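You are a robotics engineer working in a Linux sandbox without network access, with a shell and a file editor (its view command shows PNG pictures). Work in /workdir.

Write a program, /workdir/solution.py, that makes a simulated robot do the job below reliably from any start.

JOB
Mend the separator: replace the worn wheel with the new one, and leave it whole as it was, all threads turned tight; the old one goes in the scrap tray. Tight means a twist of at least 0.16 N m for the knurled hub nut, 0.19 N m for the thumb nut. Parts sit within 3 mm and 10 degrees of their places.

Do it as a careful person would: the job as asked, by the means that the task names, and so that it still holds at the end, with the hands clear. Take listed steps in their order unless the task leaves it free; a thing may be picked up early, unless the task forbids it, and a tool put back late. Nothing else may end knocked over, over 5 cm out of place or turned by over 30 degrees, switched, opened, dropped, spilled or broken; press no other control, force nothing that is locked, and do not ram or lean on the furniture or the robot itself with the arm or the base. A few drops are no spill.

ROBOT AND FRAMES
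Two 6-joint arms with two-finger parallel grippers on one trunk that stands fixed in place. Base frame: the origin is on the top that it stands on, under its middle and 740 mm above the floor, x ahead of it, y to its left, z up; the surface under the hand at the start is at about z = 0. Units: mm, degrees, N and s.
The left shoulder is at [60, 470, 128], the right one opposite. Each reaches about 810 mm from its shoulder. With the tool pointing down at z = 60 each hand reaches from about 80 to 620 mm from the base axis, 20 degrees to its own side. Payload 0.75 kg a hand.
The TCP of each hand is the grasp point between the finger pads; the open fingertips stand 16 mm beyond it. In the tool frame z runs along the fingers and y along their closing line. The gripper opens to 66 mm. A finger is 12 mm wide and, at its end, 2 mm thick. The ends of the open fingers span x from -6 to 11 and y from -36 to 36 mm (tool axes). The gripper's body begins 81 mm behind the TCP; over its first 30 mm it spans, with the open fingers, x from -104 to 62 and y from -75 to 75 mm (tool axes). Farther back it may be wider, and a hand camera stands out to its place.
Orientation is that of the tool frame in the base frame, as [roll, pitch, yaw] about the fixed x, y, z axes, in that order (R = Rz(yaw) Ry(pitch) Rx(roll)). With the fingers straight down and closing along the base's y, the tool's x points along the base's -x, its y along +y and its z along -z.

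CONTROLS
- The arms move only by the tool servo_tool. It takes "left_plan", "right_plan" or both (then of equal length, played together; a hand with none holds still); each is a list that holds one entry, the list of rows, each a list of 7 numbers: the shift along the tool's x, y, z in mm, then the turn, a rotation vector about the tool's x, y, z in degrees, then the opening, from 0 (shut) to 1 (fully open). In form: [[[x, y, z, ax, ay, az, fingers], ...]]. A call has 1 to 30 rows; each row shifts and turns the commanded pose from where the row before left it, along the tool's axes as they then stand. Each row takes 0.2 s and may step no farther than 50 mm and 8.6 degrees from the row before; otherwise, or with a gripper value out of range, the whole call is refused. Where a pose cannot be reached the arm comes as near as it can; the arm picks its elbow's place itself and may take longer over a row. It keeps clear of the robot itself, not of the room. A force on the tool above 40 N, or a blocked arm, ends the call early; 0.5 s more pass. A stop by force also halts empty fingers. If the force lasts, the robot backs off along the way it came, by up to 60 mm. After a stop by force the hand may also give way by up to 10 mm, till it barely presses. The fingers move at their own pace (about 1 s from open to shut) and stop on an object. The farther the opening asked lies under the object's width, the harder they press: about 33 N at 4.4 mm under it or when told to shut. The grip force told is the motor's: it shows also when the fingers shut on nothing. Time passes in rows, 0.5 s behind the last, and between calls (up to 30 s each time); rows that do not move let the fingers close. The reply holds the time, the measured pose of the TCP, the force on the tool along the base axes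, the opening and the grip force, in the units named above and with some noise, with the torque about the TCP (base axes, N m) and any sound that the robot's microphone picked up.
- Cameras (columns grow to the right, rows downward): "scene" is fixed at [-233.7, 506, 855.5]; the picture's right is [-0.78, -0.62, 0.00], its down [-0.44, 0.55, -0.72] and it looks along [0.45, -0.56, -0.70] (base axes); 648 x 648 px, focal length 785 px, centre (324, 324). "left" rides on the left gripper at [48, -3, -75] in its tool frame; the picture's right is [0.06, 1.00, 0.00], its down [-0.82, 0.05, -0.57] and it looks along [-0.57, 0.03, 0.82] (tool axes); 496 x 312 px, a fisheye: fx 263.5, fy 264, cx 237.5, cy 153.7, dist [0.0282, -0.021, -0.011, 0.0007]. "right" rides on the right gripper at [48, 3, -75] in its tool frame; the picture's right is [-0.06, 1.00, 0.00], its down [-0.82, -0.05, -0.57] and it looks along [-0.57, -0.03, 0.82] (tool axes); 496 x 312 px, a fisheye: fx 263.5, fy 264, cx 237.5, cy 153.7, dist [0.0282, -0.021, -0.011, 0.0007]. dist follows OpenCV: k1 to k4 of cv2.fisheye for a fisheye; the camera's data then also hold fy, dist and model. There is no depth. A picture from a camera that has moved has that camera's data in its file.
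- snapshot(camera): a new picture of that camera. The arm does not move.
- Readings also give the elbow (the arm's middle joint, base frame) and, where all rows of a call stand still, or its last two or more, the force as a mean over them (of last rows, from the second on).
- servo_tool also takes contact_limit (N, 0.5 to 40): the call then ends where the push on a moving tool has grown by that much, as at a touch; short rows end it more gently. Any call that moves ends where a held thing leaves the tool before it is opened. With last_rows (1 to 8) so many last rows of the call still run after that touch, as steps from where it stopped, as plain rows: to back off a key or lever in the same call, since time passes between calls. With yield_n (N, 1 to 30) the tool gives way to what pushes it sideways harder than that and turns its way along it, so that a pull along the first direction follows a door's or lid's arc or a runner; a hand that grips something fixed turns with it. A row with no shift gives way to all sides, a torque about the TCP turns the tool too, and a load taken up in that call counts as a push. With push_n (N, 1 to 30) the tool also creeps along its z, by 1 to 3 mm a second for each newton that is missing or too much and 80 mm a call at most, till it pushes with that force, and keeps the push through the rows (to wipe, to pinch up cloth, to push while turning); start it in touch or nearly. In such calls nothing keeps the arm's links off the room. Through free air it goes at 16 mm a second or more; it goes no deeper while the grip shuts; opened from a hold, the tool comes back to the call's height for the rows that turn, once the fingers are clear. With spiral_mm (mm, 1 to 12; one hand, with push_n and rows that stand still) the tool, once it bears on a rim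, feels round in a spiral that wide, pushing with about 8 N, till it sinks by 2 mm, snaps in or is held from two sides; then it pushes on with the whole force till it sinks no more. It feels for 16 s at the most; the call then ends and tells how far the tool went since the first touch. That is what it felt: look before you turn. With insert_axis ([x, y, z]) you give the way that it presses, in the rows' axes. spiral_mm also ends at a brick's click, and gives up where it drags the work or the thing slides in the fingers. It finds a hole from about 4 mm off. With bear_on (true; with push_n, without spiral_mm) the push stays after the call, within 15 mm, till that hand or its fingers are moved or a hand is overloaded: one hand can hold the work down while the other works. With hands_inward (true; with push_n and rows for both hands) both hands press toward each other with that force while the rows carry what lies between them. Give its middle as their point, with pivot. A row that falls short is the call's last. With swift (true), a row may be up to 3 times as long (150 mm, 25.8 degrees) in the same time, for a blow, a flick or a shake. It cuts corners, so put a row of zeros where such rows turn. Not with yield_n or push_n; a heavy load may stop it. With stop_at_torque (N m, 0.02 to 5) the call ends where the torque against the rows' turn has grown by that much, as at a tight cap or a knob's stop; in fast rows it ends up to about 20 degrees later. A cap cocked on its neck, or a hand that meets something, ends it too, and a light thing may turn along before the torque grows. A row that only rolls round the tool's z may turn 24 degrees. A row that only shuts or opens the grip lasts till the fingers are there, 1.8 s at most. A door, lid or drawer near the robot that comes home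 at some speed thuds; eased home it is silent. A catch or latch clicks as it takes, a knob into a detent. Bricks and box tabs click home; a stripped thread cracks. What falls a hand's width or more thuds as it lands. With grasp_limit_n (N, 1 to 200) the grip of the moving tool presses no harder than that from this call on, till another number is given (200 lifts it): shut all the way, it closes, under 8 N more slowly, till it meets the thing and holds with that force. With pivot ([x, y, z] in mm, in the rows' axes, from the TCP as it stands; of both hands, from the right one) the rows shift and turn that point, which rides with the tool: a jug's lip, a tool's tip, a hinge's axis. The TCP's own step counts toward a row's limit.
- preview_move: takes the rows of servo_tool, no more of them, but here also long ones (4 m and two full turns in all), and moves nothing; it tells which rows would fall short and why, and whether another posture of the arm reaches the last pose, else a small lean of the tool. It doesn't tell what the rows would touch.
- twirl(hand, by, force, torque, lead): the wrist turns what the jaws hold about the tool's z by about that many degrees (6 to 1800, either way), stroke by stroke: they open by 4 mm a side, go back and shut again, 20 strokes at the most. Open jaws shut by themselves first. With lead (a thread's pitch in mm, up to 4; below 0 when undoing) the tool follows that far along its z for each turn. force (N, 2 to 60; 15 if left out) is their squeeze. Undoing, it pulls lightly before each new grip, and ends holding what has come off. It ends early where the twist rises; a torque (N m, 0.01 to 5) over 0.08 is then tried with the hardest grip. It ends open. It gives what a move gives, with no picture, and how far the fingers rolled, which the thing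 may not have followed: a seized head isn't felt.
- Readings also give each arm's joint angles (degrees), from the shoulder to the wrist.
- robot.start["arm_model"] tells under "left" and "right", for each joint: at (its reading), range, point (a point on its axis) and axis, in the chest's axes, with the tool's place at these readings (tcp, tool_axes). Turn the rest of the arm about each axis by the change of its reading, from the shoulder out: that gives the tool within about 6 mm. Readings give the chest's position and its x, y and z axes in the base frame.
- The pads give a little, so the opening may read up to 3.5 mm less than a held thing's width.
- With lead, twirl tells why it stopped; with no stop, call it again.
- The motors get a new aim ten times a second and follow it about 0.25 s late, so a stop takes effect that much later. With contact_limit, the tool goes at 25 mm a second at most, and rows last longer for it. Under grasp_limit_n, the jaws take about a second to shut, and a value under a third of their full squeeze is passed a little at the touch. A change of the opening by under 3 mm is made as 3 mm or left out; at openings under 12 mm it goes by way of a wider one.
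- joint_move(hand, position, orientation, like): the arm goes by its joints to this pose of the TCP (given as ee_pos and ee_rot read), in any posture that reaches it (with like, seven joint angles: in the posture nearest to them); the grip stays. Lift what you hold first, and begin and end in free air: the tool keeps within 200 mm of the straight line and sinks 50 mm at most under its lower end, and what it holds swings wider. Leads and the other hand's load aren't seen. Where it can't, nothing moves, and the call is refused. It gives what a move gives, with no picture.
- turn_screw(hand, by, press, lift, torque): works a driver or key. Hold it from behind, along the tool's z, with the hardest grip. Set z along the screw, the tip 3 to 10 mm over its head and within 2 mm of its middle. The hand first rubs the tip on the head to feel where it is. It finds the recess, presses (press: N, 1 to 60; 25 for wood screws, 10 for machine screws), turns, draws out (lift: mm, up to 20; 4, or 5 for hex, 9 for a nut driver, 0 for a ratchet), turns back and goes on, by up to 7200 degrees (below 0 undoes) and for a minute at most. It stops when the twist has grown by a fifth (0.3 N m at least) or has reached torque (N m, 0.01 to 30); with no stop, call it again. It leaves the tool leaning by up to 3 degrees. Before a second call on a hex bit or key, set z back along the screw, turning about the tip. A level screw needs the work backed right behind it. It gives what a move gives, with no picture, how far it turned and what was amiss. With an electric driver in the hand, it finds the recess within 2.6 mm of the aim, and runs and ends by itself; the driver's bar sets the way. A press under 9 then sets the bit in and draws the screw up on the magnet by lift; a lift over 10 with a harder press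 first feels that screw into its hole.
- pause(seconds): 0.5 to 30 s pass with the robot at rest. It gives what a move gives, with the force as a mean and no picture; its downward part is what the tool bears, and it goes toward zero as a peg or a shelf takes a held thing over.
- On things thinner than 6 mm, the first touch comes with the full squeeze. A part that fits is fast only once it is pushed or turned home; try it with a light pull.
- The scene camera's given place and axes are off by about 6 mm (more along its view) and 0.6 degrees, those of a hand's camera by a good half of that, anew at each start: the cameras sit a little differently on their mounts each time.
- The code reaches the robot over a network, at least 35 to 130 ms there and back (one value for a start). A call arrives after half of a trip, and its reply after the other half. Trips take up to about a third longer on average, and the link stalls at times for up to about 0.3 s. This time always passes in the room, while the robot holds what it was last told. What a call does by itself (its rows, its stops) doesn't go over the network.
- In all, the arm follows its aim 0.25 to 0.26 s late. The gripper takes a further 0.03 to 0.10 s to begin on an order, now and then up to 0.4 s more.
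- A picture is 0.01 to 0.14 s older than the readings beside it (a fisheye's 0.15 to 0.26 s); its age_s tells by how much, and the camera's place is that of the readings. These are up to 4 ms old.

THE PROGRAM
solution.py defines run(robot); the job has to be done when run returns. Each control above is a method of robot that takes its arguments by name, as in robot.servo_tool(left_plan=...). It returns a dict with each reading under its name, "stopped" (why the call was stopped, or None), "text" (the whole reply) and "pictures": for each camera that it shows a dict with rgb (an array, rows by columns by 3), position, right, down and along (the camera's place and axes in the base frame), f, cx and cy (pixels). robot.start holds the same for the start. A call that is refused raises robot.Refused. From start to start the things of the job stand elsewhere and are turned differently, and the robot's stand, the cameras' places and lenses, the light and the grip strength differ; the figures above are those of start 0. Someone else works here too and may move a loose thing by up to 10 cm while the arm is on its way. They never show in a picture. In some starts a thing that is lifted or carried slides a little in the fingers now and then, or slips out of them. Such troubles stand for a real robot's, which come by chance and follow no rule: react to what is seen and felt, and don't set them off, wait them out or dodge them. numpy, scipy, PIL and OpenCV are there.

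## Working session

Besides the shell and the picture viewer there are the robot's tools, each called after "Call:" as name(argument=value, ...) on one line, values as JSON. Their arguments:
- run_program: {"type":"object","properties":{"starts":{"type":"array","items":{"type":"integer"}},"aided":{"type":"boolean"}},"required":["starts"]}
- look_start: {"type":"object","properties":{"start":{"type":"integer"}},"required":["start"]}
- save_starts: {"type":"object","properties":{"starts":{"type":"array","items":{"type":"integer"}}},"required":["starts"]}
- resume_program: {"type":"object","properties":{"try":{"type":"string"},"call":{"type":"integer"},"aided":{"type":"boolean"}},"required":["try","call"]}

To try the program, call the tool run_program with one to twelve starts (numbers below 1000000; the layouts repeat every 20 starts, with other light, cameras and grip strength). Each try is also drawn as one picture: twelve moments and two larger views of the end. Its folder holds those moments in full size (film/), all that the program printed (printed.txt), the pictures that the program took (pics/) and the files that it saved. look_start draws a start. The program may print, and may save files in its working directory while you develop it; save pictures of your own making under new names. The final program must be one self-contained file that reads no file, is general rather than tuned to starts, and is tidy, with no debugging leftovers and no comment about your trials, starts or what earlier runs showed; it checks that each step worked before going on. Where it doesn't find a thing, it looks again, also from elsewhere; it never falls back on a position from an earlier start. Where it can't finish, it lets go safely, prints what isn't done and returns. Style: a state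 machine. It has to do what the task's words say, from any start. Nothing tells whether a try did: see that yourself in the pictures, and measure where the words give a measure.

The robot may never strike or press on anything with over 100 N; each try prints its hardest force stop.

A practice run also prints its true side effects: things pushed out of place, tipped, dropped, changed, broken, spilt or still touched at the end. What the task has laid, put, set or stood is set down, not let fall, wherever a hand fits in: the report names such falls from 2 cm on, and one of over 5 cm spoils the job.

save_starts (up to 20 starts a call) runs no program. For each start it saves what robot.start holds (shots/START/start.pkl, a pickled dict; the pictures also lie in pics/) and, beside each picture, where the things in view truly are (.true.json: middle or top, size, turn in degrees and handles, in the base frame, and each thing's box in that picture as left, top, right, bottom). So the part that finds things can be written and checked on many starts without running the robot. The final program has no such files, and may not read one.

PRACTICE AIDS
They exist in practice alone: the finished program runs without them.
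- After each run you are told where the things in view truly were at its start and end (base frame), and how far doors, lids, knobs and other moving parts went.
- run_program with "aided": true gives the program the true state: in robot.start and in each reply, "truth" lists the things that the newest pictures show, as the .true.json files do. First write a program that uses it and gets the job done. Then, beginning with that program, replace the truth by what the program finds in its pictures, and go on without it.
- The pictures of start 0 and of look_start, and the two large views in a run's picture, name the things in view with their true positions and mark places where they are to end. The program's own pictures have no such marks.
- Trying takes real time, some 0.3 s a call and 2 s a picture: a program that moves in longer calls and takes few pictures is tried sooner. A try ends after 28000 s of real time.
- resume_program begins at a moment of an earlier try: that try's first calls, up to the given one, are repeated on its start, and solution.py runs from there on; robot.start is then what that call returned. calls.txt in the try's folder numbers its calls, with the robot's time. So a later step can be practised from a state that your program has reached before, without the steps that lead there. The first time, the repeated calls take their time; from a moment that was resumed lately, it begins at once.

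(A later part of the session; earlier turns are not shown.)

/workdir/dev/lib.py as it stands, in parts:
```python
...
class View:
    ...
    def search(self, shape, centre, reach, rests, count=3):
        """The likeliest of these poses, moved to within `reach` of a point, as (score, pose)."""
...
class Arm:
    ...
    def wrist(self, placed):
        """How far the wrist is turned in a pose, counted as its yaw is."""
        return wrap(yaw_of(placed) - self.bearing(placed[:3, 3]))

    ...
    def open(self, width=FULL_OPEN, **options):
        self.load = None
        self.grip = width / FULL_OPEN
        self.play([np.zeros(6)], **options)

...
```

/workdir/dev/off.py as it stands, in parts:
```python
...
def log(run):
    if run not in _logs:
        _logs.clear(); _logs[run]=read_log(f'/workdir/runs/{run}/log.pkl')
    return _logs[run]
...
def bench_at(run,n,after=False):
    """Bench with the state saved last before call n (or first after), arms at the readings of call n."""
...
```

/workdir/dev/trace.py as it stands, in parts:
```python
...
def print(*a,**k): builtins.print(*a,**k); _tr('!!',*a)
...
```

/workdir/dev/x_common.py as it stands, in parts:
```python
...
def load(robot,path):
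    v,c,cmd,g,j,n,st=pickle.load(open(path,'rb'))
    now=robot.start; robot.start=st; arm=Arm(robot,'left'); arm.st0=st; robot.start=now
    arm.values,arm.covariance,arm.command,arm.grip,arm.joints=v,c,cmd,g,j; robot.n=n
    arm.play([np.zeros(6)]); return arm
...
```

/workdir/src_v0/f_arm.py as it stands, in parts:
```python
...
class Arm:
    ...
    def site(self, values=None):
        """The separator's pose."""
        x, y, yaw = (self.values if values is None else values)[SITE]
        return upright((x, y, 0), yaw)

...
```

Call:
run_program(starts=[2,3,6,16,4,7,8,10,12,14,17,19], aided=true)

```text
start 2: the program ran to its end; ended at 1019 s after 482 calls; force stops 0; side effects: none; picture: runs/014_start2/film.png
truly, at the start (base frame, mm): new wheel middle [147.0, 7.0, 11.0], turned -55.0 degrees; wheel guard middle [330.0, 60.0, 125.0], turned -90.0 degrees; thumb nut middle [330.0, 112.0, 125.0], turned -90.0 degrees; thumb nut middle [330.0, 8.0, 125.0], turned -90.0 degrees; worn wheel middle [330.0, 60.0, 61.0], turned -90.0 degrees; scrap tray top [340.0, 320.0, 3.0], turned -90.0 degrees; leaflet middle [545.0, -63.0, 133.0], turned -103.0 degrees; scrap tray middle [340.0, 320.0, 15.0], turned -90.0 degrees
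truly, at the end (base frame, mm): new wheel middle [330.0, 60.0, 61.0], turned -89.0 degrees; wheel guard middle [329.0, 60.0, 124.0], turned -90.0 degrees; thumb nut middle [330.0, 112.0, 125.0], turned 162.0 degrees; thumb nut middle [330.0, 8.0, 125.0], turned 134.0 degrees; worn wheel middle [338.0, 318.0, 15.0], turned -23.0 degrees; scrap tray top [340.0, 320.0, 3.0], turned -90.0 degrees; scrap tray middle [340.0, 320.0, 15.0], turned -90.0 degrees; grip housing middle [390.0, 730.0, 53.0], turned -90.0 degrees; clamp ring middle [285.0, 710.0, 7.0], turned -90.0 degrees
The separator is mended.
END t 1019.2 cpu 85

start 3: the program ran to its end; ended at 1037 s after 528 calls; force stops 0; side effects: none; picture: runs/014_start3/film.png
truly, at the start (base frame, mm): new wheel middle [163.0, 59.0, 11.0], turned 120.0 degrees; spacer collar middle [330.0, 60.0, 78.0], turned -90.0 degrees; wheel guard middle [330.0, 60.0, 125.0], turned -90.0 degrees; knurled hub nut middle [330.0, 60.0, 91.0], turned -90.0 degrees; thumb nut middle [330.0, 112.0, 125.0], turned -90.0 degrees; thumb nut middle [330.0, 8.0, 125.0], turned -90.0 degrees; worn wheel middle [330.0, 60.0, 61.0], turned -90.0 degrees; scrap tray top [340.0, 320.0, 3.0], turned -90.0 degrees; scrap tray middle [340.0, 320.0, 15.0], turned -90.0 degrees; leaflet middle [620.0, 167.0, 133.0], turned -88.0 degrees
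truly, at the end (base frame, mm): new wheel middle [330.0, 60.0, 61.0], turned -90.0 degrees; spacer collar middle [330.0, 60.0, 78.0], turned -110.0 degrees; wheel guard middle [330.0, 60.0, 124.0], turned -90.0 degrees; knurled hub nut middle [330.0, 60.0, 91.0], turned 83.0 degrees; thumb nut middle [330.0, 112.0, 125.0], turned 151.0 degrees; thumb nut middle [330.0, 8.0, 125.0], turned 179.0 degrees; worn wheel middle [336.0, 319.0, 15.0], turned -23.0 degrees; scrap tray top [340.0, 320.0, 3.0], turned -90.0 degrees; scrap tray middle [340.0, 320.0, 15.0], turned -90.0 degrees; grip housing middle [390.0, 730.0, 53.0], turned -90.0 degrees; clamp ring middle [285.0, 710.0, 7.0], turned -90.0 degrees
fetch: the hub nut has slipped out of the fingers
The separator is mended.
END t 1037.0 cpu 67

start 6: the program ran to its end; ended at 1117 s after 540 calls; force stops 0; side effects: none; picture: runs/014_start6/film.png
truly, at the start (base frame, mm): new wheel middle [219.0, 29.0, 11.0], turned 80.0 degrees; spacer collar middle [330.0, 60.0, 78.0], turned -90.0 degrees; wheel guard middle [330.0, 60.0, 125.0], turned -90.0 degrees; knurled hub nut middle [330.0, 60.0, 91.0], turned -90.0 degrees; thumb nut middle [330.0, 112.0, 125.0], turned -90.0 degrees; thumb nut middle [330.0, 8.0, 125.0], turned -90.0 degrees; worn wheel middle [330.0, 60.0, 61.0], turned -90.0 degrees; scrap tray top [340.0, 320.0, 3.0], turned -90.0 degrees; scrap tray middle [340.0, 320.0, 15.0], turned -90.0 degrees
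truly, at the end (base frame, mm): new wheel middle [330.0, 60.0, 61.0], turned -90.0 degrees; spacer collar middle [330.0, 60.0, 78.0], turned -113.0 degrees; wheel guard middle [329.0, 60.0, 124.0], turned -90.0 degrees; knurled hub nut middle [330.0, 60.0, 91.0], turned 176.0 degrees; thumb nut middle [330.0, 112.0, 125.0], turned -165.0 degrees; thumb nut middle [330.0, 8.0, 125.0], turned 117.0 degrees; worn wheel middle [340.0, 318.0, 15.0], turned -23.0 degrees; scrap tray top [340.0, 320.0, 3.0], turned -90.0 degrees; scrap tray middle [340.0, 320.0, 15.0], turned -90.0 degrees; clamp ring middle [285.0, 710.0, 7.0], turned -90.0 degrees; grip housing middle [390.0, 730.0, 53.0], turned -90.0 degrees
put_on: the spacer collar stops above its seat
put_on: the spacer collar stops above its seat
The separator is mended.
END t 1117.0 cpu 79

start 16: the program ran to its end; ended at 1084 s after 512 calls; force stops 0; side effects: none; picture: runs/014_start16/film.png
truly, at the start (base frame, mm): new wheel middle [156.0, -88.0, 11.0], turned 31.0 degrees; spacer collar middle [230.0, 60.0, 78.0], turned -90.0 degrees; wheel guard middle [230.0, 60.0, 125.0], turned -90.0 degrees; knurled hub nut middle [230.0, 60.0, 91.0], turned -90.0 degrees; thumb nut middle [230.0, 112.0, 125.0], turned -90.0 degrees; thumb nut middle [230.0, 8.0, 125.0], turned -90.0 degrees; worn wheel middle [230.0, 60.0, 61.0], turned -90.0 degrees; scrap tray top [240.0, 320.0, 3.0], turned -90.0 degrees; leaflet middle [493.0, 149.0, 133.0], turned -82.0 degrees; scrap tray middle [240.0, 320.0, 15.0], turned -90.0 degrees
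truly, at the end (base frame, mm): new wheel middle [230.0, 60.0, 61.0], turned -91.0 degrees; spacer collar middle [230.0, 60.0, 78.0], turned -90.0 degrees; wheel guard middle [230.0, 61.0, 124.0], turned -90.0 degrees; knurled hub nut middle [230.0, 60.0, 91.0], turned 91.0 degrees; thumb nut middle [230.0, 112.0, 125.0], turned 54.0 degrees; thumb nut middle [230.0, 8.0, 125.0], turned 113.0 degrees; worn wheel middle [240.0, 318.0, 15.0], turned -28.0 degrees; scrap tray top [240.0, 320.0, 3.0], turned -90.0 degrees; scrap tray middle [240.0, 320.0, 15.0], turned -90.0 degrees; grip housing middle [290.0, 730.0, 53.0], turned -90.0 degrees; clamp ring middle [185.0, 710.0, 7.0], turned -90.0 degrees; leaflet middle [493.0, 149.0, 133.0], turned -82.0 degrees
The separator is mended.
END t 1084.4 cpu 78

start 4: the program ran to its end; ended at 1051 s after 524 calls; force stops 0; side effects: none; picture: runs/014_start4/film.png
truly, at the start (base frame, mm): new wheel middle [315.0, -177.0, 11.0], turned -176.0 degrees; wheel guard middle [330.0, 60.0, 125.0], turned -90.0 degrees; thumb nut middle [330.0, 112.0, 125.0], turned -90.0 degrees; thumb nut middle [330.0, 8.0, 125.0], turned -90.0 degrees; worn wheel middle [330.0, 60.0, 61.0], turned -90.0 degrees; scrap tray top [340.0, 320.0, 3.0], turned -90.0 degrees; scrap tray middle [340.0, 320.0, 15.0], turned -90.0 degrees; leaflet middle [558.0, 136.0, 133.0], turned -101.0 degrees
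truly, at the end (base frame, mm): new wheel middle [330.0, 60.0, 61.0], turned -88.0 degrees; spacer collar middle [330.0, 60.0, 78.0], turned -116.0 degrees; wheel guard middle [330.0, 61.0, 124.0], turned -89.0 degrees; thumb nut middle [330.0, 112.0, 125.0], turned 144.0 degrees; thumb nut middle [330.0, 8.0, 125.0], turned 167.0 degrees; worn wheel middle [336.0, 320.0, 15.0], turned -24.0 degrees; scrap tray top [340.0, 320.0, 3.0], turned -90.0 degrees; scrap tray middle [340.0, 320.0, 15.0], turned -90.0 degrees; grip housing middle [390.0, 730.0, 53.0], turned -90.0 degrees; clamp ring middle [285.0, 710.0, 7.0], turned -90.0 degrees; leaflet middle [558.0, 136.0, 133.0], turned -101.0 degrees
park: the hub nut has slipped out of the fingers
The separator is mended.
END t 1051.0 cpu 82

start 7: the program ran to its end; ended at 1040 s after 503 calls; force stops 0; side effects: none; picture: runs/014_start7/film.png
truly, at the start (base frame, mm): new wheel middle [199.0, 147.0, 11.0], turned -30.0 degrees; spacer collar middle [330.0, 60.0, 78.0], turned -90.0 degrees; wheel guard middle [330.0, 60.0, 125.0], turned -90.0 degrees; thumb nut middle [330.0, 112.0, 125.0], turned -90.0 degrees; thumb nut middle [330.0, 8.0, 125.0], turned -90.0 degrees; worn wheel middle [330.0, 60.0, 61.0], turned -90.0 degrees; scrap tray top [340.0, 320.0, 3.0], turned -90.0 degrees; scrap tray middle [340.0, 320.0, 15.0], turned -90.0 degrees; leaflet middle [503.0, 10.0, 133.0], turned -94.0 degrees
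truly, at the end (base frame, mm): new wheel middle [330.0, 60.0, 61.0], turned -89.0 degrees; wheel guard middle [329.0, 60.0, 124.0], turned -90.0 degrees; thumb nut middle [330.0, 112.0, 125.0], turned 137.0 degrees; thumb nut middle [330.0, 8.0, 125.0], turned 150.0 degrees; worn wheel middle [335.0, 321.0, 15.0], turned -28.0 degrees; scrap tray top [340.0, 320.0, 3.0], turned -90.0 degrees; scrap tray middle [340.0, 320.0, 15.0], turned -90.0 degrees; grip housing middle [390.0, 730.0, 53.0], turned -90.0 degrees; clamp ring middle [285.0, 710.0, 7.0], turned -90.0 degrees
The separator is mended.
END t 1040.1 cpu 64

start 8: the program ran to its end; ended at 1089 s after 518 calls; force stops 0; side effects: none; picture: runs/014_start8/film.png
truly, at the start (base frame, mm): new wheel middle [277.0, -82.0, 11.0], turned -87.0 degrees; wheel guard middle [330.0, 60.0, 125.0], turned -90.0 degrees; thumb nut middle [330.0, 112.0, 125.0], turned -90.0 degrees; thumb nut middle [330.0, 8.0, 125.0], turned -90.0 degrees; worn wheel middle [330.0, 60.0, 61.0], turned -90.0 degrees; scrap tray top [340.0, 320.0, 3.0], turned -90.0 degrees; scrap tray middle [340.0, 320.0, 15.0], turned -90.0 degrees; leaflet middle [571.0, 66.0, 133.0], turned -103.0 degrees
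truly, at the end (base frame, mm): new wheel middle [330.0, 60.0, 61.0], turned -89.0 degrees; spacer collar middle [330.0, 60.0, 78.0], turned -91.0 degrees; wheel guard middle [329.0, 61.0, 124.0], turned -90.0 degrees; thumb nut middle [330.0, 112.0, 125.0], turned 148.0 degrees; thumb nut middle [330.0, 8.0, 125.0], turned 132.0 degrees; worn wheel middle [338.0, 317.0, 15.0], turned -29.0 degrees; scrap tray top [340.0, 320.0, 3.0], turned -90.0 degrees; scrap tray middle [340.0, 320.0, 15.0], turned -90.0 degrees; grip housing middle [390.0, 730.0, 53.0], turned -90.0 degrees; clamp ring middle [285.0, 710.0, 7.0], turned -90.0 degrees
The separator is mended.
END t 1088.7 cpu 78

start 10: the program ran to its end; ended at 1102 s after 542 calls; force stops 0; side effects: none; picture: runs/014_start10/film.png
truly, at the start (base frame, mm): new wheel middle [333.0, -132.0, 11.0], turned -110.0 degrees; wheel guard middle [330.0, 60.0, 125.0], turned -90.0 degrees; thumb nut middle [330.0, 112.0, 125.0], turned -90.0 degrees; thumb nut middle [330.0, 8.0, 125.0], turned -90.0 degrees; worn wheel middle [330.0, 60.0, 61.0], turned -90.0 degrees; scrap tray top [340.0, 320.0, 3.0], turned -90.0 degrees; scrap tray middle [340.0, 320.0, 15.0], turned -90.0 degrees; leaflet middle [571.0, -36.0, 133.0], turned -101.0 degrees
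truly, at the end (base frame, mm): new wheel middle [330.0, 60.0, 61.0], turned -89.0 degrees; spacer collar middle [330.0, 60.0, 78.0], turned -95.0 degrees; wheel guard middle [330.0, 59.0, 124.0], turned -90.0 degrees; thumb nut middle [330.0, 112.0, 125.0], turned 147.0 degrees; thumb nut middle [330.0, 8.0, 125.0], turned 168.0 degrees; worn wheel middle [335.0, 320.0, 15.0], turned -24.0 degrees; scrap tray top [340.0, 320.0, 3.0], turned -90.0 degrees; scrap tray middle [340.0, 320.0, 15.0], turned -90.0 degrees; grip housing middle [390.0, 730.0, 53.0], turned -90.0 degrees; clamp ring middle [285.0, 710.0, 7.0], turned -90.0 degrees
the right thumb nut sits badly in the fingers
The separator is mended.
END t 1101.7 cpu 78

start 12: the program ran to its end; ended at 1211 s after 569 calls; force stops 1, the hardest at 54 N; side effects: none; picture: runs/014_start12/film.png
truly, at the start (base frame, mm): new wheel middle [286.0, -115.0, 11.0], turned 164.0 degrees; wheel guard middle [330.0, 60.0, 125.0], turned -90.0 degrees; thumb nut middle [330.0, 112.0, 125.0], turned -90.0 degrees; thumb nut middle [330.0, 8.0, 125.0], turned -90.0 degrees; worn wheel middle [330.0, 60.0, 61.0], turned -90.0 degrees; scrap tray top [340.0, 320.0, 3.0], turned -90.0 degrees; scrap tray middle [340.0, 320.0, 15.0], turned -90.0 degrees; leaflet middle [596.0, 127.0, 133.0], turned -95.0 degrees
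truly, at the end (base frame, mm): new wheel middle [330.0, 60.0, 61.0], turned -88.0 degrees; spacer collar middle [330.0, 60.0, 78.0], turned 16.0 degrees; wheel guard middle [330.0, 59.0, 124.0], turned -89.0 degrees; thumb nut middle [330.0, 112.0, 125.0], turned -170.0 degrees; thumb nut middle [330.0, 8.0, 125.0], turned 1.0 degrees; worn wheel middle [337.0, 319.0, 15.0], turned -24.0 degrees; scrap tray top [340.0, 320.0, 3.0], turned -90.0 degrees; scrap tray middle [340.0, 320.0, 15.0], turned -90.0 degrees; clamp ring middle [285.0, 710.0, 7.0], turned -90.0 degrees; grip housing middle [390.0, 730.0, 53.0], turned -90.0 degrees
put_on: the new wheel has slipped out of the fingers
screw_down: stopped in row 7 (left hand): the force on the tool passed its limit at 54 N (the readings are from after the stop); the commanded pose is now the measured one
The separator is mended.
END t 1211.3 cpu 110

start 14: the program ran to its end; ended at 1202 s after 585 calls; force stops 0; side effects: none; picture: runs/014_start14/film.png
truly, at the start (base frame, mm): new wheel middle [283.0, -118.0, 11.0], turned -139.0 degrees; spacer collar middle [330.0, 60.0, 78.0], turned -90.0 degrees; wheel guard middle [330.0, 60.0, 125.0], turned -90.0 degrees; thumb nut middle [330.0, 112.0, 125.0], turned -90.0 degrees; thumb nut middle [330.0, 8.0, 125.0], turned -90.0 degrees; worn wheel middle [330.0, 60.0, 61.0], turned -90.0 degrees; scrap tray top [340.0, 320.0, 3.0], turned -90.0 degrees; scrap tray middle [340.0, 320.0, 15.0], turned -90.0 degrees; leaflet middle [571.0, 15.0, 133.0], turned -77.0 degrees
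truly, at the end (base frame, mm): new wheel middle [330.0, 60.0, 61.0], turned -89.0 degrees; spacer collar middle [330.0, 60.0, 78.0], turned -90.0 degrees; wheel guard middle [330.0, 59.0, 124.0], turned -90.0 degrees; knurled hub nut middle [330.0, 60.0, 91.0], turned 180.0 degrees; thumb nut middle [330.0, 112.0, 125.0], turned 152.0 degrees; thumb nut middle [330.0, 8.0, 125.0], turned 100.0 degrees; worn wheel middle [337.0, 317.0, 15.0], turned -24.0 degrees; scrap tray top [340.0, 320.0, 3.0], turned -90.0 degrees; scrap tray middle [340.0, 320.0, 15.0], turned -90.0 degrees; grip housing middle [390.0, 730.0, 53.0], turned -90.0 degrees; clamp ring middle [285.0, 710.0, 7.0], turned -90.0 degrees
The separator is mended.
END t 1201.8 cpu 108

start 17: the program ran to its end; ended at 1269 s after 595 calls; force stops 0; side effects: none; picture: runs/014_start17/film.png
truly, at the start (base frame, mm): new wheel middle [337.0, -144.0, 11.0], turned -71.0 degrees; spacer collar middle [330.0, 60.0, 78.0], turned -90.0 degrees; wheel guard middle [330.0, 60.0, 125.0], turned -90.0 degrees; knurled hub nut middle [330.0, 60.0, 91.0], turned -90.0 degrees; thumb nut middle [330.0, 112.0, 125.0], turned -90.0 degrees; thumb nut middle [330.0, 8.0, 125.0], turned -90.0 degrees; worn wheel middle [330.0, 60.0, 61.0], turned -90.0 degrees; scrap tray top [340.0, 320.0, 3.0], turned -90.0 degrees; scrap tray middle [340.0, 320.0, 15.0], turned -90.0 degrees; leaflet middle [577.0, 135.0, 133.0], turned -83.0 degrees
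truly, at the end (base frame, mm): new wheel middle [330.0, 60.0, 61.0], turned -88.0 degrees; spacer collar middle [330.0, 60.0, 78.0], turned -67.0 degrees; wheel guard middle [330.0, 60.0, 124.0], turned -89.0 degrees; knurled hub nut middle [330.0, 60.0, 91.0], turned -171.0 degrees; thumb nut middle [330.0, 112.0, 125.0], turned -167.0 degrees; thumb nut middle [330.0, 8.0, 125.0], turned 136.0 degrees; worn wheel middle [339.0, 318.0, 15.0], turned -23.0 degrees; scrap tray top [340.0, 320.0, 3.0], turned -90.0 degrees; scrap tray middle [340.0, 320.0, 15.0], turned -90.0 degrees; clamp ring middle [285.0, 710.0, 7.0], turned -90.0 degrees; grip housing middle [390.0, 730.0, 53.0], turned -90.0 degrees
park: the new wheel has slipped out of the fingers
put_on: the new wheel has slipped out of the fingers
The separator is mended.
END t 1269.1 cpu 154

start 19: the program ran to its end; ended at 1237 s after 579 calls; force stops 0; side effects: none; picture: runs/014_start19/film.png
truly, at the start (base frame, mm): new wheel middle [366.0, -135.0, 11.0], turned 4.0 degrees; spacer collar middle [330.0, 60.0, 78.0], turned -90.0 degrees; wheel guard middle [330.0, 60.0, 125.0], turned -90.0 degrees; knurled hub nut middle [330.0, 60.0, 91.0], turned -90.0 degrees; thumb nut middle [330.0, 112.0, 125.0], turned -90.0 degrees; thumb nut middle [330.0, 8.0, 125.0], turned -90.0 degrees; worn wheel middle [330.0, 60.0, 61.0], turned -90.0 degrees; scrap tray top [340.0, 320.0, 3.0], turned -90.0 degrees; scrap tray middle [340.0, 320.0, 15.0], turned -90.0 degrees; leaflet middle [576.0, 172.0, 133.0], turned -78.0 degrees
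truly, at the end (base frame, mm): new wheel middle [330.0, 60.0, 61.0], turned -89.0 degrees; spacer collar middle [330.0, 60.0, 78.0], turned -3.0 degrees; wheel guard middle [330.0, 61.0, 124.0], turned -90.0 degrees; thumb nut middle [330.0, 112.0, 125.0], turned 149.0 degrees; thumb nut middle [330.0, 8.0, 125.0], turned 166.0 degrees; worn wheel middle [339.0, 316.0, 15.0], turned -24.0 degrees; scrap tray top [340.0, 320.0, 3.0], turned -90.0 degrees; scrap tray middle [340.0, 320.0, 15.0], turned -90.0 degrees; grip housing middle [390.0, 730.0, 53.0], turned -90.0 degrees; clamp ring middle [285.0, 710.0, 7.0], turned -90.0 degrees; leaflet middle [576.0, 172.0, 133.0], turned -78.0 degrees
put_on: the spacer collar stops above its seat
The separator is mended.
END t 1237.0 cpu 116
```

```bash
cd /workdir; cp -r src src_v2; grep -B14 -A3 'collar stops' runs/014_start6/trace.txt | cut -c1-230; echo; grep -B9 -A3 'collar stops' runs/014_start19/trace.txt | cut -c1-230
```

```text
   push 8 {'spiral_mm': 3.5} [234] tcp [343.3,63.2,77.7] w -5 op 28.3 F [-1.7,1.2,1.7] Mz -0.03 load [342.,65.9,49.3] STOP
== check_seated [new wheel] call 237 t 496 cpu 56
   seated new wheel -> -0.29224240094995935 T[330.,60.]z50y-90t0 sup 0.85 d[0.5,-0.6,-0.3,0.3,0.,0.]
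== fetch [spacer collar] call 238 t 496 cpu 56
   sight [241] left spacer collar -> [302.2,205.,0.4,90.2,0.] T[293.,199.]z0y-1t0 sup 0.71 d[-0.4,-0.6,0.1,0.2,-0.,-0.] | col[104.6,-41.7]
   lower [243] tcp [303.2,207.9,18.8] w 138 op 37.4 F [0.1,-0.5,1.2] Mz -0.02 err [1.,0.4,-0.5,0.,-0.,0.2]
   settle [246] err [-0.4,0.5,-0.4,0.,0.6,0.1]
   shut [247] tcp [302.2,207.7,19.4] w 138 op 23.8 F [-1.2,0.6,-0.6] Mz 0.04 sq 33.2
== put_on [spacer collar] call 248 t 516 cpu 58
   grip [250] True off [3.3,-0.,22.2] at [342.,65.7,107.1,0.9,1.2] T[331.,59.]z106y-112t1 sup 0.82 d[-0.6,0.,-3.1,0.5,1.3,-0.]
   settle [253] err [0.3,-0.7,1.1,-0.,0.3,0.1]
   push 6 {} [255] tcp [346.9,61.2,116.4] w 56 op 22.2 F [0.2,0.3,0.7] Mz 0.05 load [344.4,60.5,94.1] STOP
   [256 servo_tool] the left tool went since the first touch: [-2.0, 0.3, 0.1]
   push 8 {'spiral_mm': 3.5} [257] tcp [344.6,62.5,117.2] w 55 op 22.2 F [-2.5,2.5,-1.] Mz 0.01 load [342.2,61.7,94.9] STOP
!! put_on: the spacer collar stops above its seat
== recover [spacer collar] call 257 t 548 cpu 59
== park [spacer collar] call 258 t 551 cpu 59
   spot [241.,106.5,0.,179.9,0.] rest [241.,106.5,0.,179.9,0.]
   grip [260] True off [2.8,0.,22.8] at [241.5,105.4,26.1,-179.8,0.7] T[230.,100.]z26y67t1 sup 0.93 d[-0.9,-0.1,-1.,0.1,1.8,-0.1] | sup 0.91 d[-0.6,-0.1,-0.6,-0.,0.7,-0.]
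   lower [261] tcp [239.4,104.,22.4] w -116 op 22.2 F [-0.2,0.7,1.6] Mz 0.02 load [241.6,103.8,-0.5] STOP err [1.2,-2.6,7.4,-0.1,0.,0.2]
   sight [264] left spacer collar -> [241.3,103.6,-0.3,179.9,0.] T[230.,99.]z0y67t0 sup 0.76 d[0.6,-0.3,-0.3,-0.,0.2,-0.] | col[97.1,-60.1]
== fetch [spacer collar] call 264 t 565 cpu 61
   sight [266] left spacer collar -> [241.7,103.6,-0.3,179.9,0.] T[230.,99.]z0y67t0 sup 0.73 d[0.4,-0.,0.,0.1,0.1,-0.] | col[96.9,-58.8]
   lower [268] tcp [239.5,103.4,19.1] w -116 op 37.2 F [0.2,-0.1,0.4] Mz -0.01 err [0.3,-0.1,0.5,-0.1,-0.1,0.1]
   settle [268] err [0.3,-0.1,0.5,-0.1,-0.1,0.1]
   shut [269] tcp [238.5,103.6,18.3] w -116 op 22.2 F [-0.5,0.6,4.] Mz 0.02 sq 32.9
== put_on [spacer collar] call 270 t 572 cpu 62
   grip [272] True off [3.8,-0.,18.4] at [339.5,67.,108.7,0.9,1.1] T[328.,61.]z108y-113t1 sup 0.87 d[-0.7,-0.,0.6,0.3,1.1,0.] | sup 0.88 d[-0.4,-0.,0.3,0.1,0.4,0.]
   settle [275] err [-0.7,-0.1,-1.5,-0.2,0.6,0.1]
   push 6 {} [277] tcp [344.2,67.5,110.8] w 56 op 22.2 F [-1.8,1.9,-1.3] Mz 0.00 load [340.6,67.3,92.4] STOP
   [278 servo_tool] stopped in row 2 (left hand): it sank and bears again, or is held from two sides; the commanded pose is now the measured one
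   push 8 {'spiral_mm': 3.5} [278] tcp [345.1,66.3,98.3] w 55 op 22.2 F [0.2,0.7,0.6] Mz 0.00 load [341.6,66.1,79.8] STOP
!! put_on: the spacer collar stops above its seat
== recover [spacer collar] call 278 t 591 cpu 62
== park [spacer collar] call 279 t 594 cpu 62
   spot [241.,106.5,0.,-180.,0.] rest [241.,106.5,0.,-180.,0.]

   lower [297] tcp [226.2,91.5,17.8] w 142 op 36.7 F [0.4,-0.3,0.1] Mz 0.01 err [0.8,-0.5,-0.4,-0.1,0.,0.3]
   settle [302] err [-0.,0.7,-0.4,0.7,0.2,-0.]
   shut [303] tcp [226.2,92.1,17.7] w 141 op 23.8 F [-0.2,-0.6,0.8] Mz -0.01 sq 32.9
== put_on [spacer collar] call 304 t 662 cpu 100
   grip [306] True off [2.8,-0.1,18.3] at [325.2,64.8,108.8,1.4,0.8] T[330.,60.]z108y-2t1 sup 0.78 d[-0.,-0.1,0.3,-0.,0.7,0.] | sup 0.79 d[0.1,-0.1,0.2,0.,0.2,0.]
   settle [310] err [-0.4,-0.6,-0.3,0.1,0.4,-0.1]
   push 6 {} [312] tcp [330.7,60.1,112.1] w 57 op 23.8 F [-0.6,0.7,2.2] Mz 0.00 load [328.2,59.7,93.8] STOP
   [313 servo_tool] the left tool went since the first touch: [-1.5, 0.4, 0.2]
   push 8 {'spiral_mm': 3.5} [314] tcp [330.,59.6,112.2] w 58 op 23.8 F [0.8,-1.2,1.6] Mz -0.03 load [327.8,58.9,93.8] STOP
!! put_on: the spacer collar stops above its seat
== recover [spacer collar] call 314 t 694 cpu 101
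== park [spacer collar] call 315 t 697 cpu 101
   spot [226.3,84.4,0.,-179.9,0.] rest [226.3,84.4,0.,-179.9,0.]
```

```bash
cd /workdir; grep -B32 -A45 '!! screw_down: stopped' runs/014_start12/trace.txt | cut -c1-200
```

```text
   sight [480] left left thumb nut -> [240.1,187.2,-0.8,111.9,0.] T[230.,183.]z0y176t0 T[330.,8.]z117y1t0 sup 0.85 d[0.6,-0.4,0.2,0.1,0.1,0.] | col[55.5,15.6]
   lower [482] tcp [241.5,187.5,20.1] w 124 op 37.3 F [-0.1,-0.6,1.3] Mz 0.00 err [1.1,-0.2,-1.6,0.1,-0.,-0.1]
   settle [487] err [-0.1,-1.4,-0.,0.4,0.2,0.2]
   shut [488] tcp [239.4,187.,21.5] w 125 op 24.2 F [-0.1,0.7,0.6] Mz 0.01 sq 32.6
== put_on [left thumb nut] call 489 t 1048 cpu 106
   grip [491] True off [-0.6,-0.1,22.1] at [339.5,118.6,144.8,158.5,0.5] T[328.,113.]z144y-138t2 T[330.,8.]z117y1t0 sup 0.93 d[-0.2,-0.,0.4,-1.4,0.5,-0.] | sup 0.90 d[-0.1,0.3,0.3,-0.4,0.1,-0.1]
   settle [495] err [0.2,0.1,-0.2,0.,0.8,0.1]
   [496 servo_tool] the left tool went since the first touch: [-0.1, 0.1, -0.7]
   push 8 {'spiral_mm': 3} [497] tcp [342.6,117.2,145.1] w 165 op 24.2 F [-0.9,1.2,-0.6] Mz -0.01 load [342.2,117.6,123.] STOP
== start_thread [left thumb nut] call 497 t 1075 cpu 106
   roll -330 [498] tcp [342.8,117.6,143.9] w -164 op 24.2 F [-1.4,1.9,6.1] Mz 0.03
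   nudge [0.,0.,4.5] [499] tcp [342.8,117.5,143.9] w -165 op 24.1 F [-0.2,2.2,-0.1] Mz 0.08
   nudge [0,0,2] [500] tcp [342.8,117.5,143.9] w -165 op 24.1 F [0.5,0.1,-2.4] Mz 0.02
   nudge [0,0,2] [501] tcp [342.8,117.5,143.8] w -165 op 24.1 F [1.,-0.5,-4.6] Mz 0.05
   nudge [0,0,2] [502] tcp [342.8,117.5,143.9] w -165 op 24.1 F [1.1,-1.,-6.4] Mz 0.05
   nudge [0,0,2] [503] tcp [342.8,117.4,143.9] w -165 op 24.1 F [0.9,-1.,-8.8] Mz 0.02
   nudge [0,0,2] [504] tcp [342.8,117.4,143.9] w -165 op 24.1 F [1.3,-2.,-11.1] Mz 0.06
   nudge [0.,0.,-14.5] [505] tcp [342.8,117.5,143.9] w -165 op 24.1 F [-1.3,1.5,9.9] Mz 0.06
== screw_down [left thumb nut] call 505 t 1086 cpu 107
   shut [510] tcp [341.4,119.5,144.5] w 164 op 24.7 F [-2.9,3.,1.4] Mz 0.05 sq 11.8
   roll -330 [511] tcp [340.9,118.7,143.4] w -165 op 24.7 F [-1.1,4.1,3.5] Mz 0.04
   shut [515] tcp [341.4,119.6,144.7] w 165 op 24.7 F [-1.4,1.1,-0.6] Mz -0.02 sq 11.9
   roll -330 [516] tcp [340.7,118.9,144.4] w -164 op 24.7 F [0.6,0.1,0.7] Mz 0.04
   shut [523] tcp [341.8,118.9,143.6] w 164 op 24.7 F [-0.5,-0.6,0.] Mz 0.05 sq 13.3
   roll -330 [524] tcp [341.5,118.5,143.2] w -166 op 24.7 F [-0.3,-1.3,0.] Mz 0.03
   shut [528] tcp [341.2,119.7,142.1] w 165 op 24.7 F [1.3,-1.8,3.1] Mz 0.00 sq 11.4
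   roll -330 [529] tcp [340.7,118.9,141.5] w -164 op 24.7 F [1.8,-3.5,0.2] Mz 0.00
   shut [533] tcp [341.1,119.5,141.2] w 165 op 24.7 F [-0.4,0.9,-0.2] Mz 0.01 sq 11.7
   roll -330 [534] tcp [340.6,118.7,140.9] w -164 op 24.7 F [-1.5,0.8,-0.3] Mz 0.06
   shut [540] tcp [341.1,119.8,137.] w 164 op 24.7 F [1.4,-1.8,0.4] Mz 0.04 sq 11.8
   roll -330 [541] tcp [357.,124.3,137.1] w -109 op 13.3 F [1.4,-1.4,0.3] Mz 0.00 STOP
   [543 servo_tool] stopped in row 7 (left hand): the force on the tool passed its limit at 54 N (the readings are from after the stop); the commanded pose is now the measured one
!! screw_down: stopped in row 7 (left hand): the force on the tool passed its limit at 54 N (the readings are from after the stop); the commanded pose is now the measured one
== recover [left thumb nut] call 543 t 1166 cpu 107
== screw_down [left thumb nut] call 544 t 1168 cpu 107
   lower [546] tcp [340.2,118.1,138.8] w 165 op 36.8 F [-0.6,0.3,0.7] Mz -0.05 err [-0.6,-1.1,-0.7,-0.2,0.1,-0.3]
   shut [548] tcp [340.9,120.,139.3] w 165 op 25.0 F [-2.5,3.3,-0.5] Mz 0.01 sq 11.3
   roll -330 [549] tcp [341.4,120.3,139.2] w 153 op 25.0 F [-0.7,0.8,0.3] Mz -0.24 STOP
   shut [552] tcp [341.7,119.,139.6] w 154 op 24.2 F [-0.8,0.8,0.4] Mz -0.04 sq 32.6
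   roll -7 [553] tcp [341.8,118.8,139.6] w 149 op 24.1 F [-1.7,0.5,4.] Mz 0.27
   roll -2 [554] tcp [341.8,118.8,139.6] w 147 op 24.1 F [-0.6,-0.4,2.2] Mz 0.27
   roll -2 [555] tcp [341.8,118.8,139.6] w 145 op 24.1 F [0.5,-0.2,-0.2] Mz 0.25
   roll -2 [556] tcp [341.8,118.8,139.6] w 142 op 24.1 F [0.,0.5,-0.2] Mz 0.30
   roll -2 [557] tcp [341.9,118.7,139.6] w 141 op 24.1 F [-1.1,-0.3,-0.7] Mz 0.29
   roll -2 [558] tcp [341.9,118.6,139.6] w 139 op 24.2 F [-1.5,0.6,0.5] Mz 0.27
   roll -2 [559] tcp [341.9,118.6,139.6] w 137 op 24.2 F [0.1,-1.,-1.] Mz 0.34
   roll -2 [560] tcp [342.,118.5,139.6] w 135 op 24.2 F [-0.5,0.2,0.4] Mz 0.34
== check_seated [left thumb nut] call 562 t 1198 cpu 108
   seated left thumb nut -> -0.515869891465286 T[330.,112.]z117y-170t0 T[330.,8.]z117y1t0 sup 0.95 d[0.2,-0.4,-0.5,0.5,0.6,-0.]
== inspect [left thumb nut] call 563 t 1198 cpu 108
   seated wheel guard -> -0.38620479706894173 T[330.,59.]z112y-89t0 sup 0.87 d[0.2,-0.7,-0.4,0.4,-0.,1.]
   seated right thumb nut -> -0.1813558888911757 T[330.,112.]z117y-170t0 T[330.,8.]z117y1t0 sup 0.62 d[-0.1,-0.2,-0.2,0.2,-0.,0.]
   seated left thumb nut -> -0.15846418290246334 T[330.,112.]z117y-170t0 T[330.,8.]z117y1t0 sup 0.86 d[-0.1,-0.,-0.2,-0.4,0.4,-0.]
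   sight [567] left scrap tray -> [346.4,326.,1.4,1.1,0.] T[340.,320.]z0y-90t0 sup 0.93 d[0.2,-1.9,-0.7,-0.2,-0.3,0.3] | col[44.2,11.2]
   sight [567] left worn wheel -> [344.6,324.7,3.5,60.9,0.] T[337.,319.]z4y-24t0 sup 0.93 d[-0.3,0.3,-0.1,-0.3,0.,-0.] | col[51.2,63.]
   note worn wheel scrapped
== finish [left thumb nut] call 567 t 1206 cpu 110
!! The separator is mended.
drags [0.,-3.,6.,4.,5.,3.,8.,0.,3.,7.,-1.,5.,2.,2.,5.,-1.,2.,2.,-1.,2.,4.,-1.,-1.,3.,2.,2.,1.,2.,4.,2.,-0.,1.,6.,1.,4.,2.,4.]
!! END t 1211.3 cpu 110
```

```bash
cd /workdir; cat > /tmp/s2.py <<'E'
import re,glob,sys,numpy as np
want=sys.argv[2]
for f in sorted(glob.glob(f'/workdir/runs/{sys.argv[1]}_start*/trace.txt')):
    t=open(f).read(); s=f.split('/')[-2]
    for blk in re.split(r'(?m)^(?===)',t):
        if blk.startswith('== put_on') and want in blk.split('\n')[0]:
            o=[];at=None
            import pickle
            n=re.search(r'call (\d+)',blk)[1]; st=pickle.load(open(f'/workdir/runs/{s}/states/{n}_put_on.pkl','rb'))[1]; site=st['site']
            nm=blk.split('\n')[0]; y=52 if 'left' in nm else -52 if 'right' in nm else 0
            seat=(site@[0,y,0,1])[:2]
            for l in blk.split('\n')[1:]:
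                l=l.strip()
                if l.startswith('grip'):
                    m=re.search(r'at \[(\S+?),(\S+?),.*?T\[(\S+?),(\S+?)\]',l)
                elif l.startswith('settle'): o.append('e'+','.join(l.split('err [')[1].split(',')[:3]))
                elif l.startswith('push'):
                    m=re.search(r'push (\d+) (\{.*?\}).*F (\S+) Mz (\S+) load \[(\S+),(\S+),(\S+)\]( STOP)?',l); d=np.array([float(m[5]),float(m[6])])-seat; o.append(('SP' if 'spiral' in m[2] else 'P')+f'({d[0]:.1f},{d[1]:.1f},{float(m[7]):.0f})')
                elif 'first touch' in l: o.append('t'+l.split('touch: ')[1].replace(' ',''))
                elif l.startswith('roll'): o.append(l.split(' [')[0].replace(' ',''))
                elif l.startswith('!!'): o.append('!!'+l[-20:])
            print(s[:3],s[9:],' '.join(o))
E
for p in 'new wheel' collar guard; do echo $p; python3 /tmp/s2.py '01[34]' "$p"; done
```

```text
new wheel
013 0 e0.1,0.8,-1.3 P(1.4,-1.5,91) SP(-0.8,0.2,48)
013 13 e0.,0.2,-0.7 P(1.9,-2.9,92) SP(0.5,0.1,49)
013 5 e-0.1,0.5,1.2 P(0.5,0.6,71) SP(0.9,0.2,58) roll6 P(0.9,0.4,58) roll-12 P(0.4,0.1,53) roll19 P(0.3,0.3,50)
013 9 e-0.1,0.,-0.2 P(1.0,-2.0,91) SP(-0.6,-0.7,49)
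014 10 e-0.5,-0.1,-1.4 P(0.1,0.4,49)
014 12 !!d out of the fingers
014 12 e-0.2,0.4,-0.6 P(0.6,-0.7,55) roll6 P(0.7,-0.2,49)
014 14 e0.3,-0.5,-0.4 P(0.6,-0.3,51)
014 16 e0.1,-0.5,-0. P(2.2,-4.9,92) SP(-0.7,0.2,56) roll6 P(-0.9,0.7,49)
014 17 !!d out of the fingers
014 17 e-0.1,-0.7,0.2 P(0.6,-0.9,68) t[-1.0,1.7,0.1] SP(0.6,0.6,49)
014 19 e-0.,0.1,0.5 P(0.3,0.9,55) roll6 P(0.8,0.6,49)
014 2 e0.1,-0.7,2.6 P(1.2,-1.9,92) SP(0.4,-0.8,49)
014 3 e0.5,0.6,-0.9 P(-0.0,-0.0,53)
014 4 e-0.8,0.2,-1.3 P(0.2,0.1,56) roll6 P(0.6,0.0,50)
014 6 e-0.4,0.5,-1. P(1.6,-0.8,90) SP(1.0,-0.6,49)
014 7 e-0.6,0.1,0. P(-0.1,-0.7,61) roll6 P(-0.3,-0.4,57) roll-12 P(-0.5,-0.1,50)
014 8 e0.2,-0.5,1.1 P(0.1,0.1,51)
collar
013 0 e0.3,-0.4,0.9 P(-1.2,0.4,72)
013 13 e1.5,-0.5,-0.5 P(-0.2,0.4,73)
013 5 e0.2,0.7,2.1 P(0.4,-0.2,72)
013 9 e-0.2,-0.3,-0.2 P(2.0,-3.4,94) SP(-0.9,-0.6,72)
014 10 e-0.1,-0.6,-1.3 P(-0.8,-0.1,73)
014 12 e0.1,0.6,-0.4 P(1.7,-1.4,94) SP(0.4,-0.5,73)
014 14 e0.6,-0.1,0. P(2.3,-2.2,94) SP(0.2,-0.5,73)
014 16 e-0.6,-0.4,-0.9 P(0.4,-3.2,93) SP(-1.7,0.2,72)
014 17 e-1.,0.8,-3.3 P(0.1,-0.1,73)
014 19 e-0.4,-0.6,-0.3 P(1.9,-4.7,94) t[-1.5,0.4,0.2] SP(1.5,-5.5,94) !!stops above its seat
014 19 e0.5,-0.3,1.8 P(0.7,-0.1,79) SP(0.8,-0.1,72)
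014 2 e-0.,-0.,-0.7 P(-0.2,-0.0,73)
014 3 e0.4,-0.6,1.6 P(-0.3,0.4,91) t[-0.9,0.6,-0.3] SP(-0.6,-0.2,72)
014 4 e-0.3,0.5,0.1 P(0.2,0.4,72)
014 6 e0.3,-0.7,1.1 P(3.4,-6.0,94) t[-2.0,0.3,0.1] SP(1.2,-4.8,95) !!stops above its seat
014 6 e-0.7,-0.1,-1.5 P(-0.4,0.8,92) SP(0.6,-0.4,80) !!stops above its seat
014 6 e0.2,0.5,-0.6 P(0.2,-0.0,73)
014 7 e-0.1,-0.1,-0.2 P(-1.1,-0.0,73)
014 8 e-0.1,-0.1,-0.7 P(1.8,-3.5,93) SP(-0.2,-0.5,72)
guard
013 0 e-0.1,0.4,-1.3 P(-0.7,0.0,112)
013 13 e-0.2,-0.2,-1.5 P(-0.1,-1.4,112)
013 5 e0.1,-0.4,-0.7 P(0.6,-0.2,112)
013 9 e0.1,-1.1,-0.5 P(-0.4,0.2,112)
014 10 e0.5,0.1,-0.7 P(0.3,-1.7,128) SP(0.5,-0.8,112)
014 12 e-0.1,0.2,0.6 P(-0.3,0.1,113)
014 14 e-0.1,-0.5,-0.4 P(0.6,-1.0,113)
014 16 e-0.2,-0.6,0.9 P(0.9,-4.1,127) SP(-1.2,1.4,111)
014 17 e-0.9,-0.2,0.1 P(-0.1,-0.0,113)
014 19 e-0.5,-0.1,-2. P(-0.7,-0.1,112)
014 2 e0.3,-0.6,1.2 P(0.3,-0.5,113)
014 3 e-0.4,-0.2,2.4 P(-0.3,0.2,113)
014 4 e-0.3,0.3,-0.3 P(0.8,-1.3,127) SP(0.7,-0.4,112)
014 6 e-0.5,0.2,-0.8 P(-0.2,-0.4,113)
014 7 e-0.3,-0.4,-0.7 P(-1.0,-0.2,112)
014 8 e-0.3,-0.1,-0.9 P(-0.8,0.8,112)
```

```bash
cd /workdir; cat > /tmp/t3.py <<'E'
from off import *
run='014_start12'; L=log(run)
for n in range(533,545):
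    name,kw,r=L[n]; b=bench_at(run,n); a=b.left
    rows=np.array(kw['left_plan'][0]) if 'left_plan' in kw else np.zeros((1,7))
    print(n,name,{k:v for k,v in kw.items() if 'plan' not in k},len(rows),rows[:,:6].sum(0).round(1),rows[-1,6].round(2),'|',(a.place-b.seat(b.thumb_nuts[1])[:3,3]).round(1),round(a.wrist(a.pose)),a.opening,a.force,a.moment,(r['stopped'] or '')[:90], r['t'])
E
dev/py /tmp/t3.py; echo; for f in runs/01[34]_start*/trace.txt; do python3 - $f <<'E'
import sys,re
t=open(sys.argv[1]).read(); o=[]
for blk in re.split(r'(?m)^(?===)',t):
    if blk.startswith('== screw_down'):
        m=re.findall(r'roll (-\d+) .*?op (\S+) .*Mz (\S+)( STOP)?',blk); sq=re.findall(r'sq (\S+)',blk)
        big=[x for x in m if x[0]=='-330']; sm=[float(x[2]) for x in m if x[0]!='-330']
        o.append(f"{blk[15:18]} n{len(big)} stop{big[-1][2]} k{len(sm)} {max(sm) if sm else None} {sm[-2:]}")
print(sys.argv[1][5:16],'sq',sq[-1],' | '.join(o))
E
done
```

```text
533 servo_tool {'grasp_limit_n': 14} 2 [0. 0. 0. 0. 0. 0.] 0.0 | [ 0.   1.  24.2] 165 24.7 [-0.4  0.9 -0.2] [0.04 0.17 0.01]  1144.5
534 servo_tool {'stop_at_torque': 0.1} 17 [  0.   0.   0.   0.   0. 330.] 0.0 | [-0.5  0.2 23.9] -164 24.7 [-1.5  0.8 -0.3] [ 0.   -0.05  0.06]  1148.6
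535 servo_tool {} 1 [0. 0. 0. 0. 0. 0.] 0.55 | [ 0.6 -0.  24. ] -165 36.7 [ 0.5 -0.6 -0.6] [0.01 0.02 0.04]  1149.6
536 servo_tool {} 14 [   0.     0.     0.     0.     0.  -329.9] 0.55 | [ 1.4  0.3 24.5] 164 36.7 [-0.7 -0.3 -0.4] [-0.02  0.02 -0.04]  1153.2
537 servo_tool {} 2 [-3.1  1.8  4.5 -0.6 -0.7 -0.1] 0.55 | [-1.5  1.1 22.2] 165 36.7 [ 0.7 -1.2  0.2] [ 0.02 -0.05 -0.04]  1154.3
538 servo_tool {} 2 [ 3.6 -1.8 -4.2  0.6  0.9  0.6] 0.55 | [ 1.2  0.5 24.1] 164 36.7 [-1.4  1.3 -0.6] [-0.03  0.02  0.03]  1155.3
539 servo_tool {} 2 [-3.2  1.6  4.4 -0.5 -0.7  0. ] 0.55 | [-0.2  0.5 22. ] 164 36.7 [ 0.8 -0.2 -0.3] [ 0.   -0.02  0.03]  1156.3
540 servo_tool {'grasp_limit_n': 14} 2 [0. 0. 0. 0. 0. 0.] 0.0 | [ 0.1  1.2 20. ] 164 24.7 [ 1.4 -1.8  0.4] [-0.08  0.13  0.04]  1158.1
541 servo_tool {'stop_at_torque': 0.1} 17 [  0.   0.   0.   0.   0. 330.] 0.0 | [15.9  5.8 20.1] -109 13.3 [ 1.4 -1.4  0.3] [-0.01 -0.02  0.  ] stopped in row 15 (left hand): the torque grew by the amount asked; the commanded pose is  1162.8
542 servo_tool {} 1 [0. 0. 0. 0. 0. 0.] 0.55 | [15.1  5.9 20.1] -109 36.8 [0.6 0.1 0.8] [-0.01 -0.05 -0.02]  1164.0
543 servo_tool {} 7 [   0.     0.     0.     0.     0.  -154.1] 0.55 | [ 5.8 27.6 21.6] -6 36.8 [-1.7  1.8 -0.8] [ 0.03 -0.03  0.  ] stopped in row 7 (left hand): the force on the tool passed its limit at 54 N (the readings 1165.9
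544 servo_tool {} 7 [ -0.5  -4.6 -37.7  -0.   -0.3   0.8] 0.55 | [ 8.2 24.1 54.1] -6 36.8 [-0.3  1.  -0.9] [-0.01 -0.02 -0.05]  1167.9

013_start0/ sq 33.4 hub n6 stop-0.13 k6 0.34 [0.28, 0.34] | rig n6 stop-0.15 k9 0.37 [0.34, 0.37] | lef n6 stop-0.21 k5 0.35 [0.32, 0.35]
013_start13 sq 33.6 hub n6 stop-0.08 k3 0.3 [0.29, 0.3] | rig n6 stop-0.14 k7 0.33 [0.33, 0.32] | lef n6 stop-0.12 k5 0.33 [0.32, 0.33] | rig n1 stop-0.28 k6 0.37 [0.37, 0.33] | rig n1 stop-0.24 k6 0.36 [0.32, 0.36] | rig n1 stop-0.17 k7 0.37 [0.35, 0.37]
013_start5/ sq 33.0 hub n6 stop-0.20 k2 0.31 [0.31, 0.28] | rig n6 stop-0.11 k9 0.35 [0.35, 0.33] | lef n6 stop-0.18 k14 0.36 [0.29, 0.36]
013_start9/ sq 33.1 hub n6 stop-0.12 k2 0.33 [0.31, 0.33] | rig n6 stop-0.21 k8 0.38 [0.36, 0.38] | lef n6 stop-0.13 k14 0.36 [0.29, 0.36]
014_start10 sq 32.9 hub n6 stop-0.25 k2 0.52 [0.48, 0.52] | rig n6 stop-0.14 k8 0.34 [0.31, 0.34] | lef n6 stop-0.20 k16 0.4 [0.3, 0.4]
014_start12 sq 32.6 hub n6 stop-0.15 k6 0.34 [0.3, 0.34] | rig n6 stop0.13 k10 0.4 [0.32, 0.4] | lef n6 stop0.00 k0 None [] | lef n1 stop-0.24 k8 0.34 [0.34, 0.34]
014_start14 sq 32.6 hub n6 stop-0.25 k2 0.51 [0.36, 0.51] | rig n6 stop-0.14 k20 0.4 [0.33, 0.4] | lef n6 stop-0.26 k15 0.35 [0.35, 0.32]
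014_start16 sq 32.5 hub n6 stop-0.26 k2 0.33 [0.33, 0.31] | rig n6 stop-0.21 k11 0.36 [0.33, 0.36] | lef n6 stop-0.20 k12 0.37 [0.34, 0.37]
014_start17 sq 33.8 hub n6 stop-0.19 k2 0.38 [0.29, 0.38] | rig n6 stop-0.23 k7 0.37 [0.3, 0.37] | lef n6 stop-0.18 k10 0.39 [0.32, 0.39]
014_start19 sq 33.2 hub n6 stop-0.22 k2 0.3 [0.3, 0.29] | rig n6 stop-0.16 k7 0.38 [0.31, 0.38] | lef n6 stop-0.18 k7 0.34 [0.31, 0.34]
014_start2/ sq 33.1 hub n6 stop-0.23 k4 0.33 [0.31, 0.33] | rig n6 stop-0.23 k7 0.34 [0.33, 0.34] | lef n6 stop-0.20 k9 0.4 [0.35, 0.4]
014_start3/ sq 33.0 hub n6 stop-0.22 k3 0.32 [0.28, 0.32] | rig n6 stop-0.08 k11 0.37 [0.3, 0.37] | lef n6 stop-0.15 k12 0.35 [0.35, 0.33]
014_start4/ sq 32.7 hub n6 stop-0.29 k2 0.54 [0.53, 0.54] | rig n6 stop-0.28 k5 0.37 [0.28, 0.37] | lef n6 stop-0.14 k15 0.37 [0.33, 0.37]
014_start6/ sq 32.9 hub n6 stop-0.25 k2 0.35 [0.3, 0.35] | rig n6 stop-0.24 k5 0.35 [0.35, 0.31] | lef n6 stop-0.18 k8 0.36 [0.33, 0.36]
014_start7/ sq 32.7 hub n6 stop-0.28 k4 0.37 [0.3, 0.37] | rig n6 stop-0.19 k11 0.36 [0.32, 0.36] | lef n6 stop-0.23 k6 0.36 [0.3, 0.36]
014_start8/ sq 33.4 hub n6 stop-0.07 k3 0.33 [0.28, 0.33] | rig n6 stop-0.19 k8 0.37 [0.31, 0.37] | lef n6 stop-0.24 k18 0.37 [0.32, 0.37]
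```

```bash
cd /workdir; cat > /tmp/t3.py <<'E'
from off import *
import re
for run in ['014_start10','014_start14','014_start4','014_start3','014_start8','014_start12']:
    t=open(f'runs/{run}/trace.txt').read(); L=log(run)
    for blk in re.split(r'(?m)^(?===)',t):
        if blk.startswith('== screw_down [hub') or (run=='014_start12' and blk.startswith('== screw_down [rig')):
            ns=[int(x) for x in re.findall(r'(?:roll \S+|shut) \[(\d+)\]',blk)]
            last=[int(x) for x in re.findall(r'roll -330 \[(\d+)\]',blk)][-1]
            o=[]
            for n in ns:
                if n>=last:
                    r=L[n][2]; o.append(f"{r['left_joint angles'][6]:.1f}/{r['left_moment'][2]:.2f}/{r['left_opening']}")
            print(run,blk[15:18],' '.join(o))
E
dev/py /tmp/t3.py
```

```text
014_start10 hub -4.2/-0.25/28.8 45.7/0.04/28.6 40.5/0.48/28.6 38.1/0.52/28.6
014_start14 hub -7.3/-0.25/29.0 46.2/0.04/28.1 40.6/0.36/28.1 38.8/0.51/28.3
014_start4 hub -2.0/-0.29/29.1 47.6/-0.07/28.2 42.3/0.53/28.5 39.9/0.54/28.5
014_start3 hub -53.8/-0.22/28.8 43.1/-0.02/28.8 36.8/0.17/28.5 34.0/0.28/28.2 32.0/0.32/28.2
014_start8 hub -20.5/-0.07/28.8 44.0/0.14/28.3 38.1/0.28/28.3 36.2/0.28/28.3 34.0/0.33/28.3
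014_start12 hub -21.3/-0.15/29.2 47.7/0.03/28.8 41.2/0.22/28.8 39.2/0.26/28.8 37.5/0.23/28.8 35.5/0.26/28.8 33.5/0.30/28.8 31.9/0.34/28.8
014_start12 rig -161.8/0.13/24.7 45.9/0.05/24.2 39.0/0.13/24.2 34.3/0.14/24.2 29.9/0.23/24.2 27.8/0.20/24.2 24.9/0.25/24.2 22.7/0.24/24.2 20.8/0.23/24.2 18.9/0.31/24.2 16.9/0.32/24.2 14.8/0.40/24.2
```

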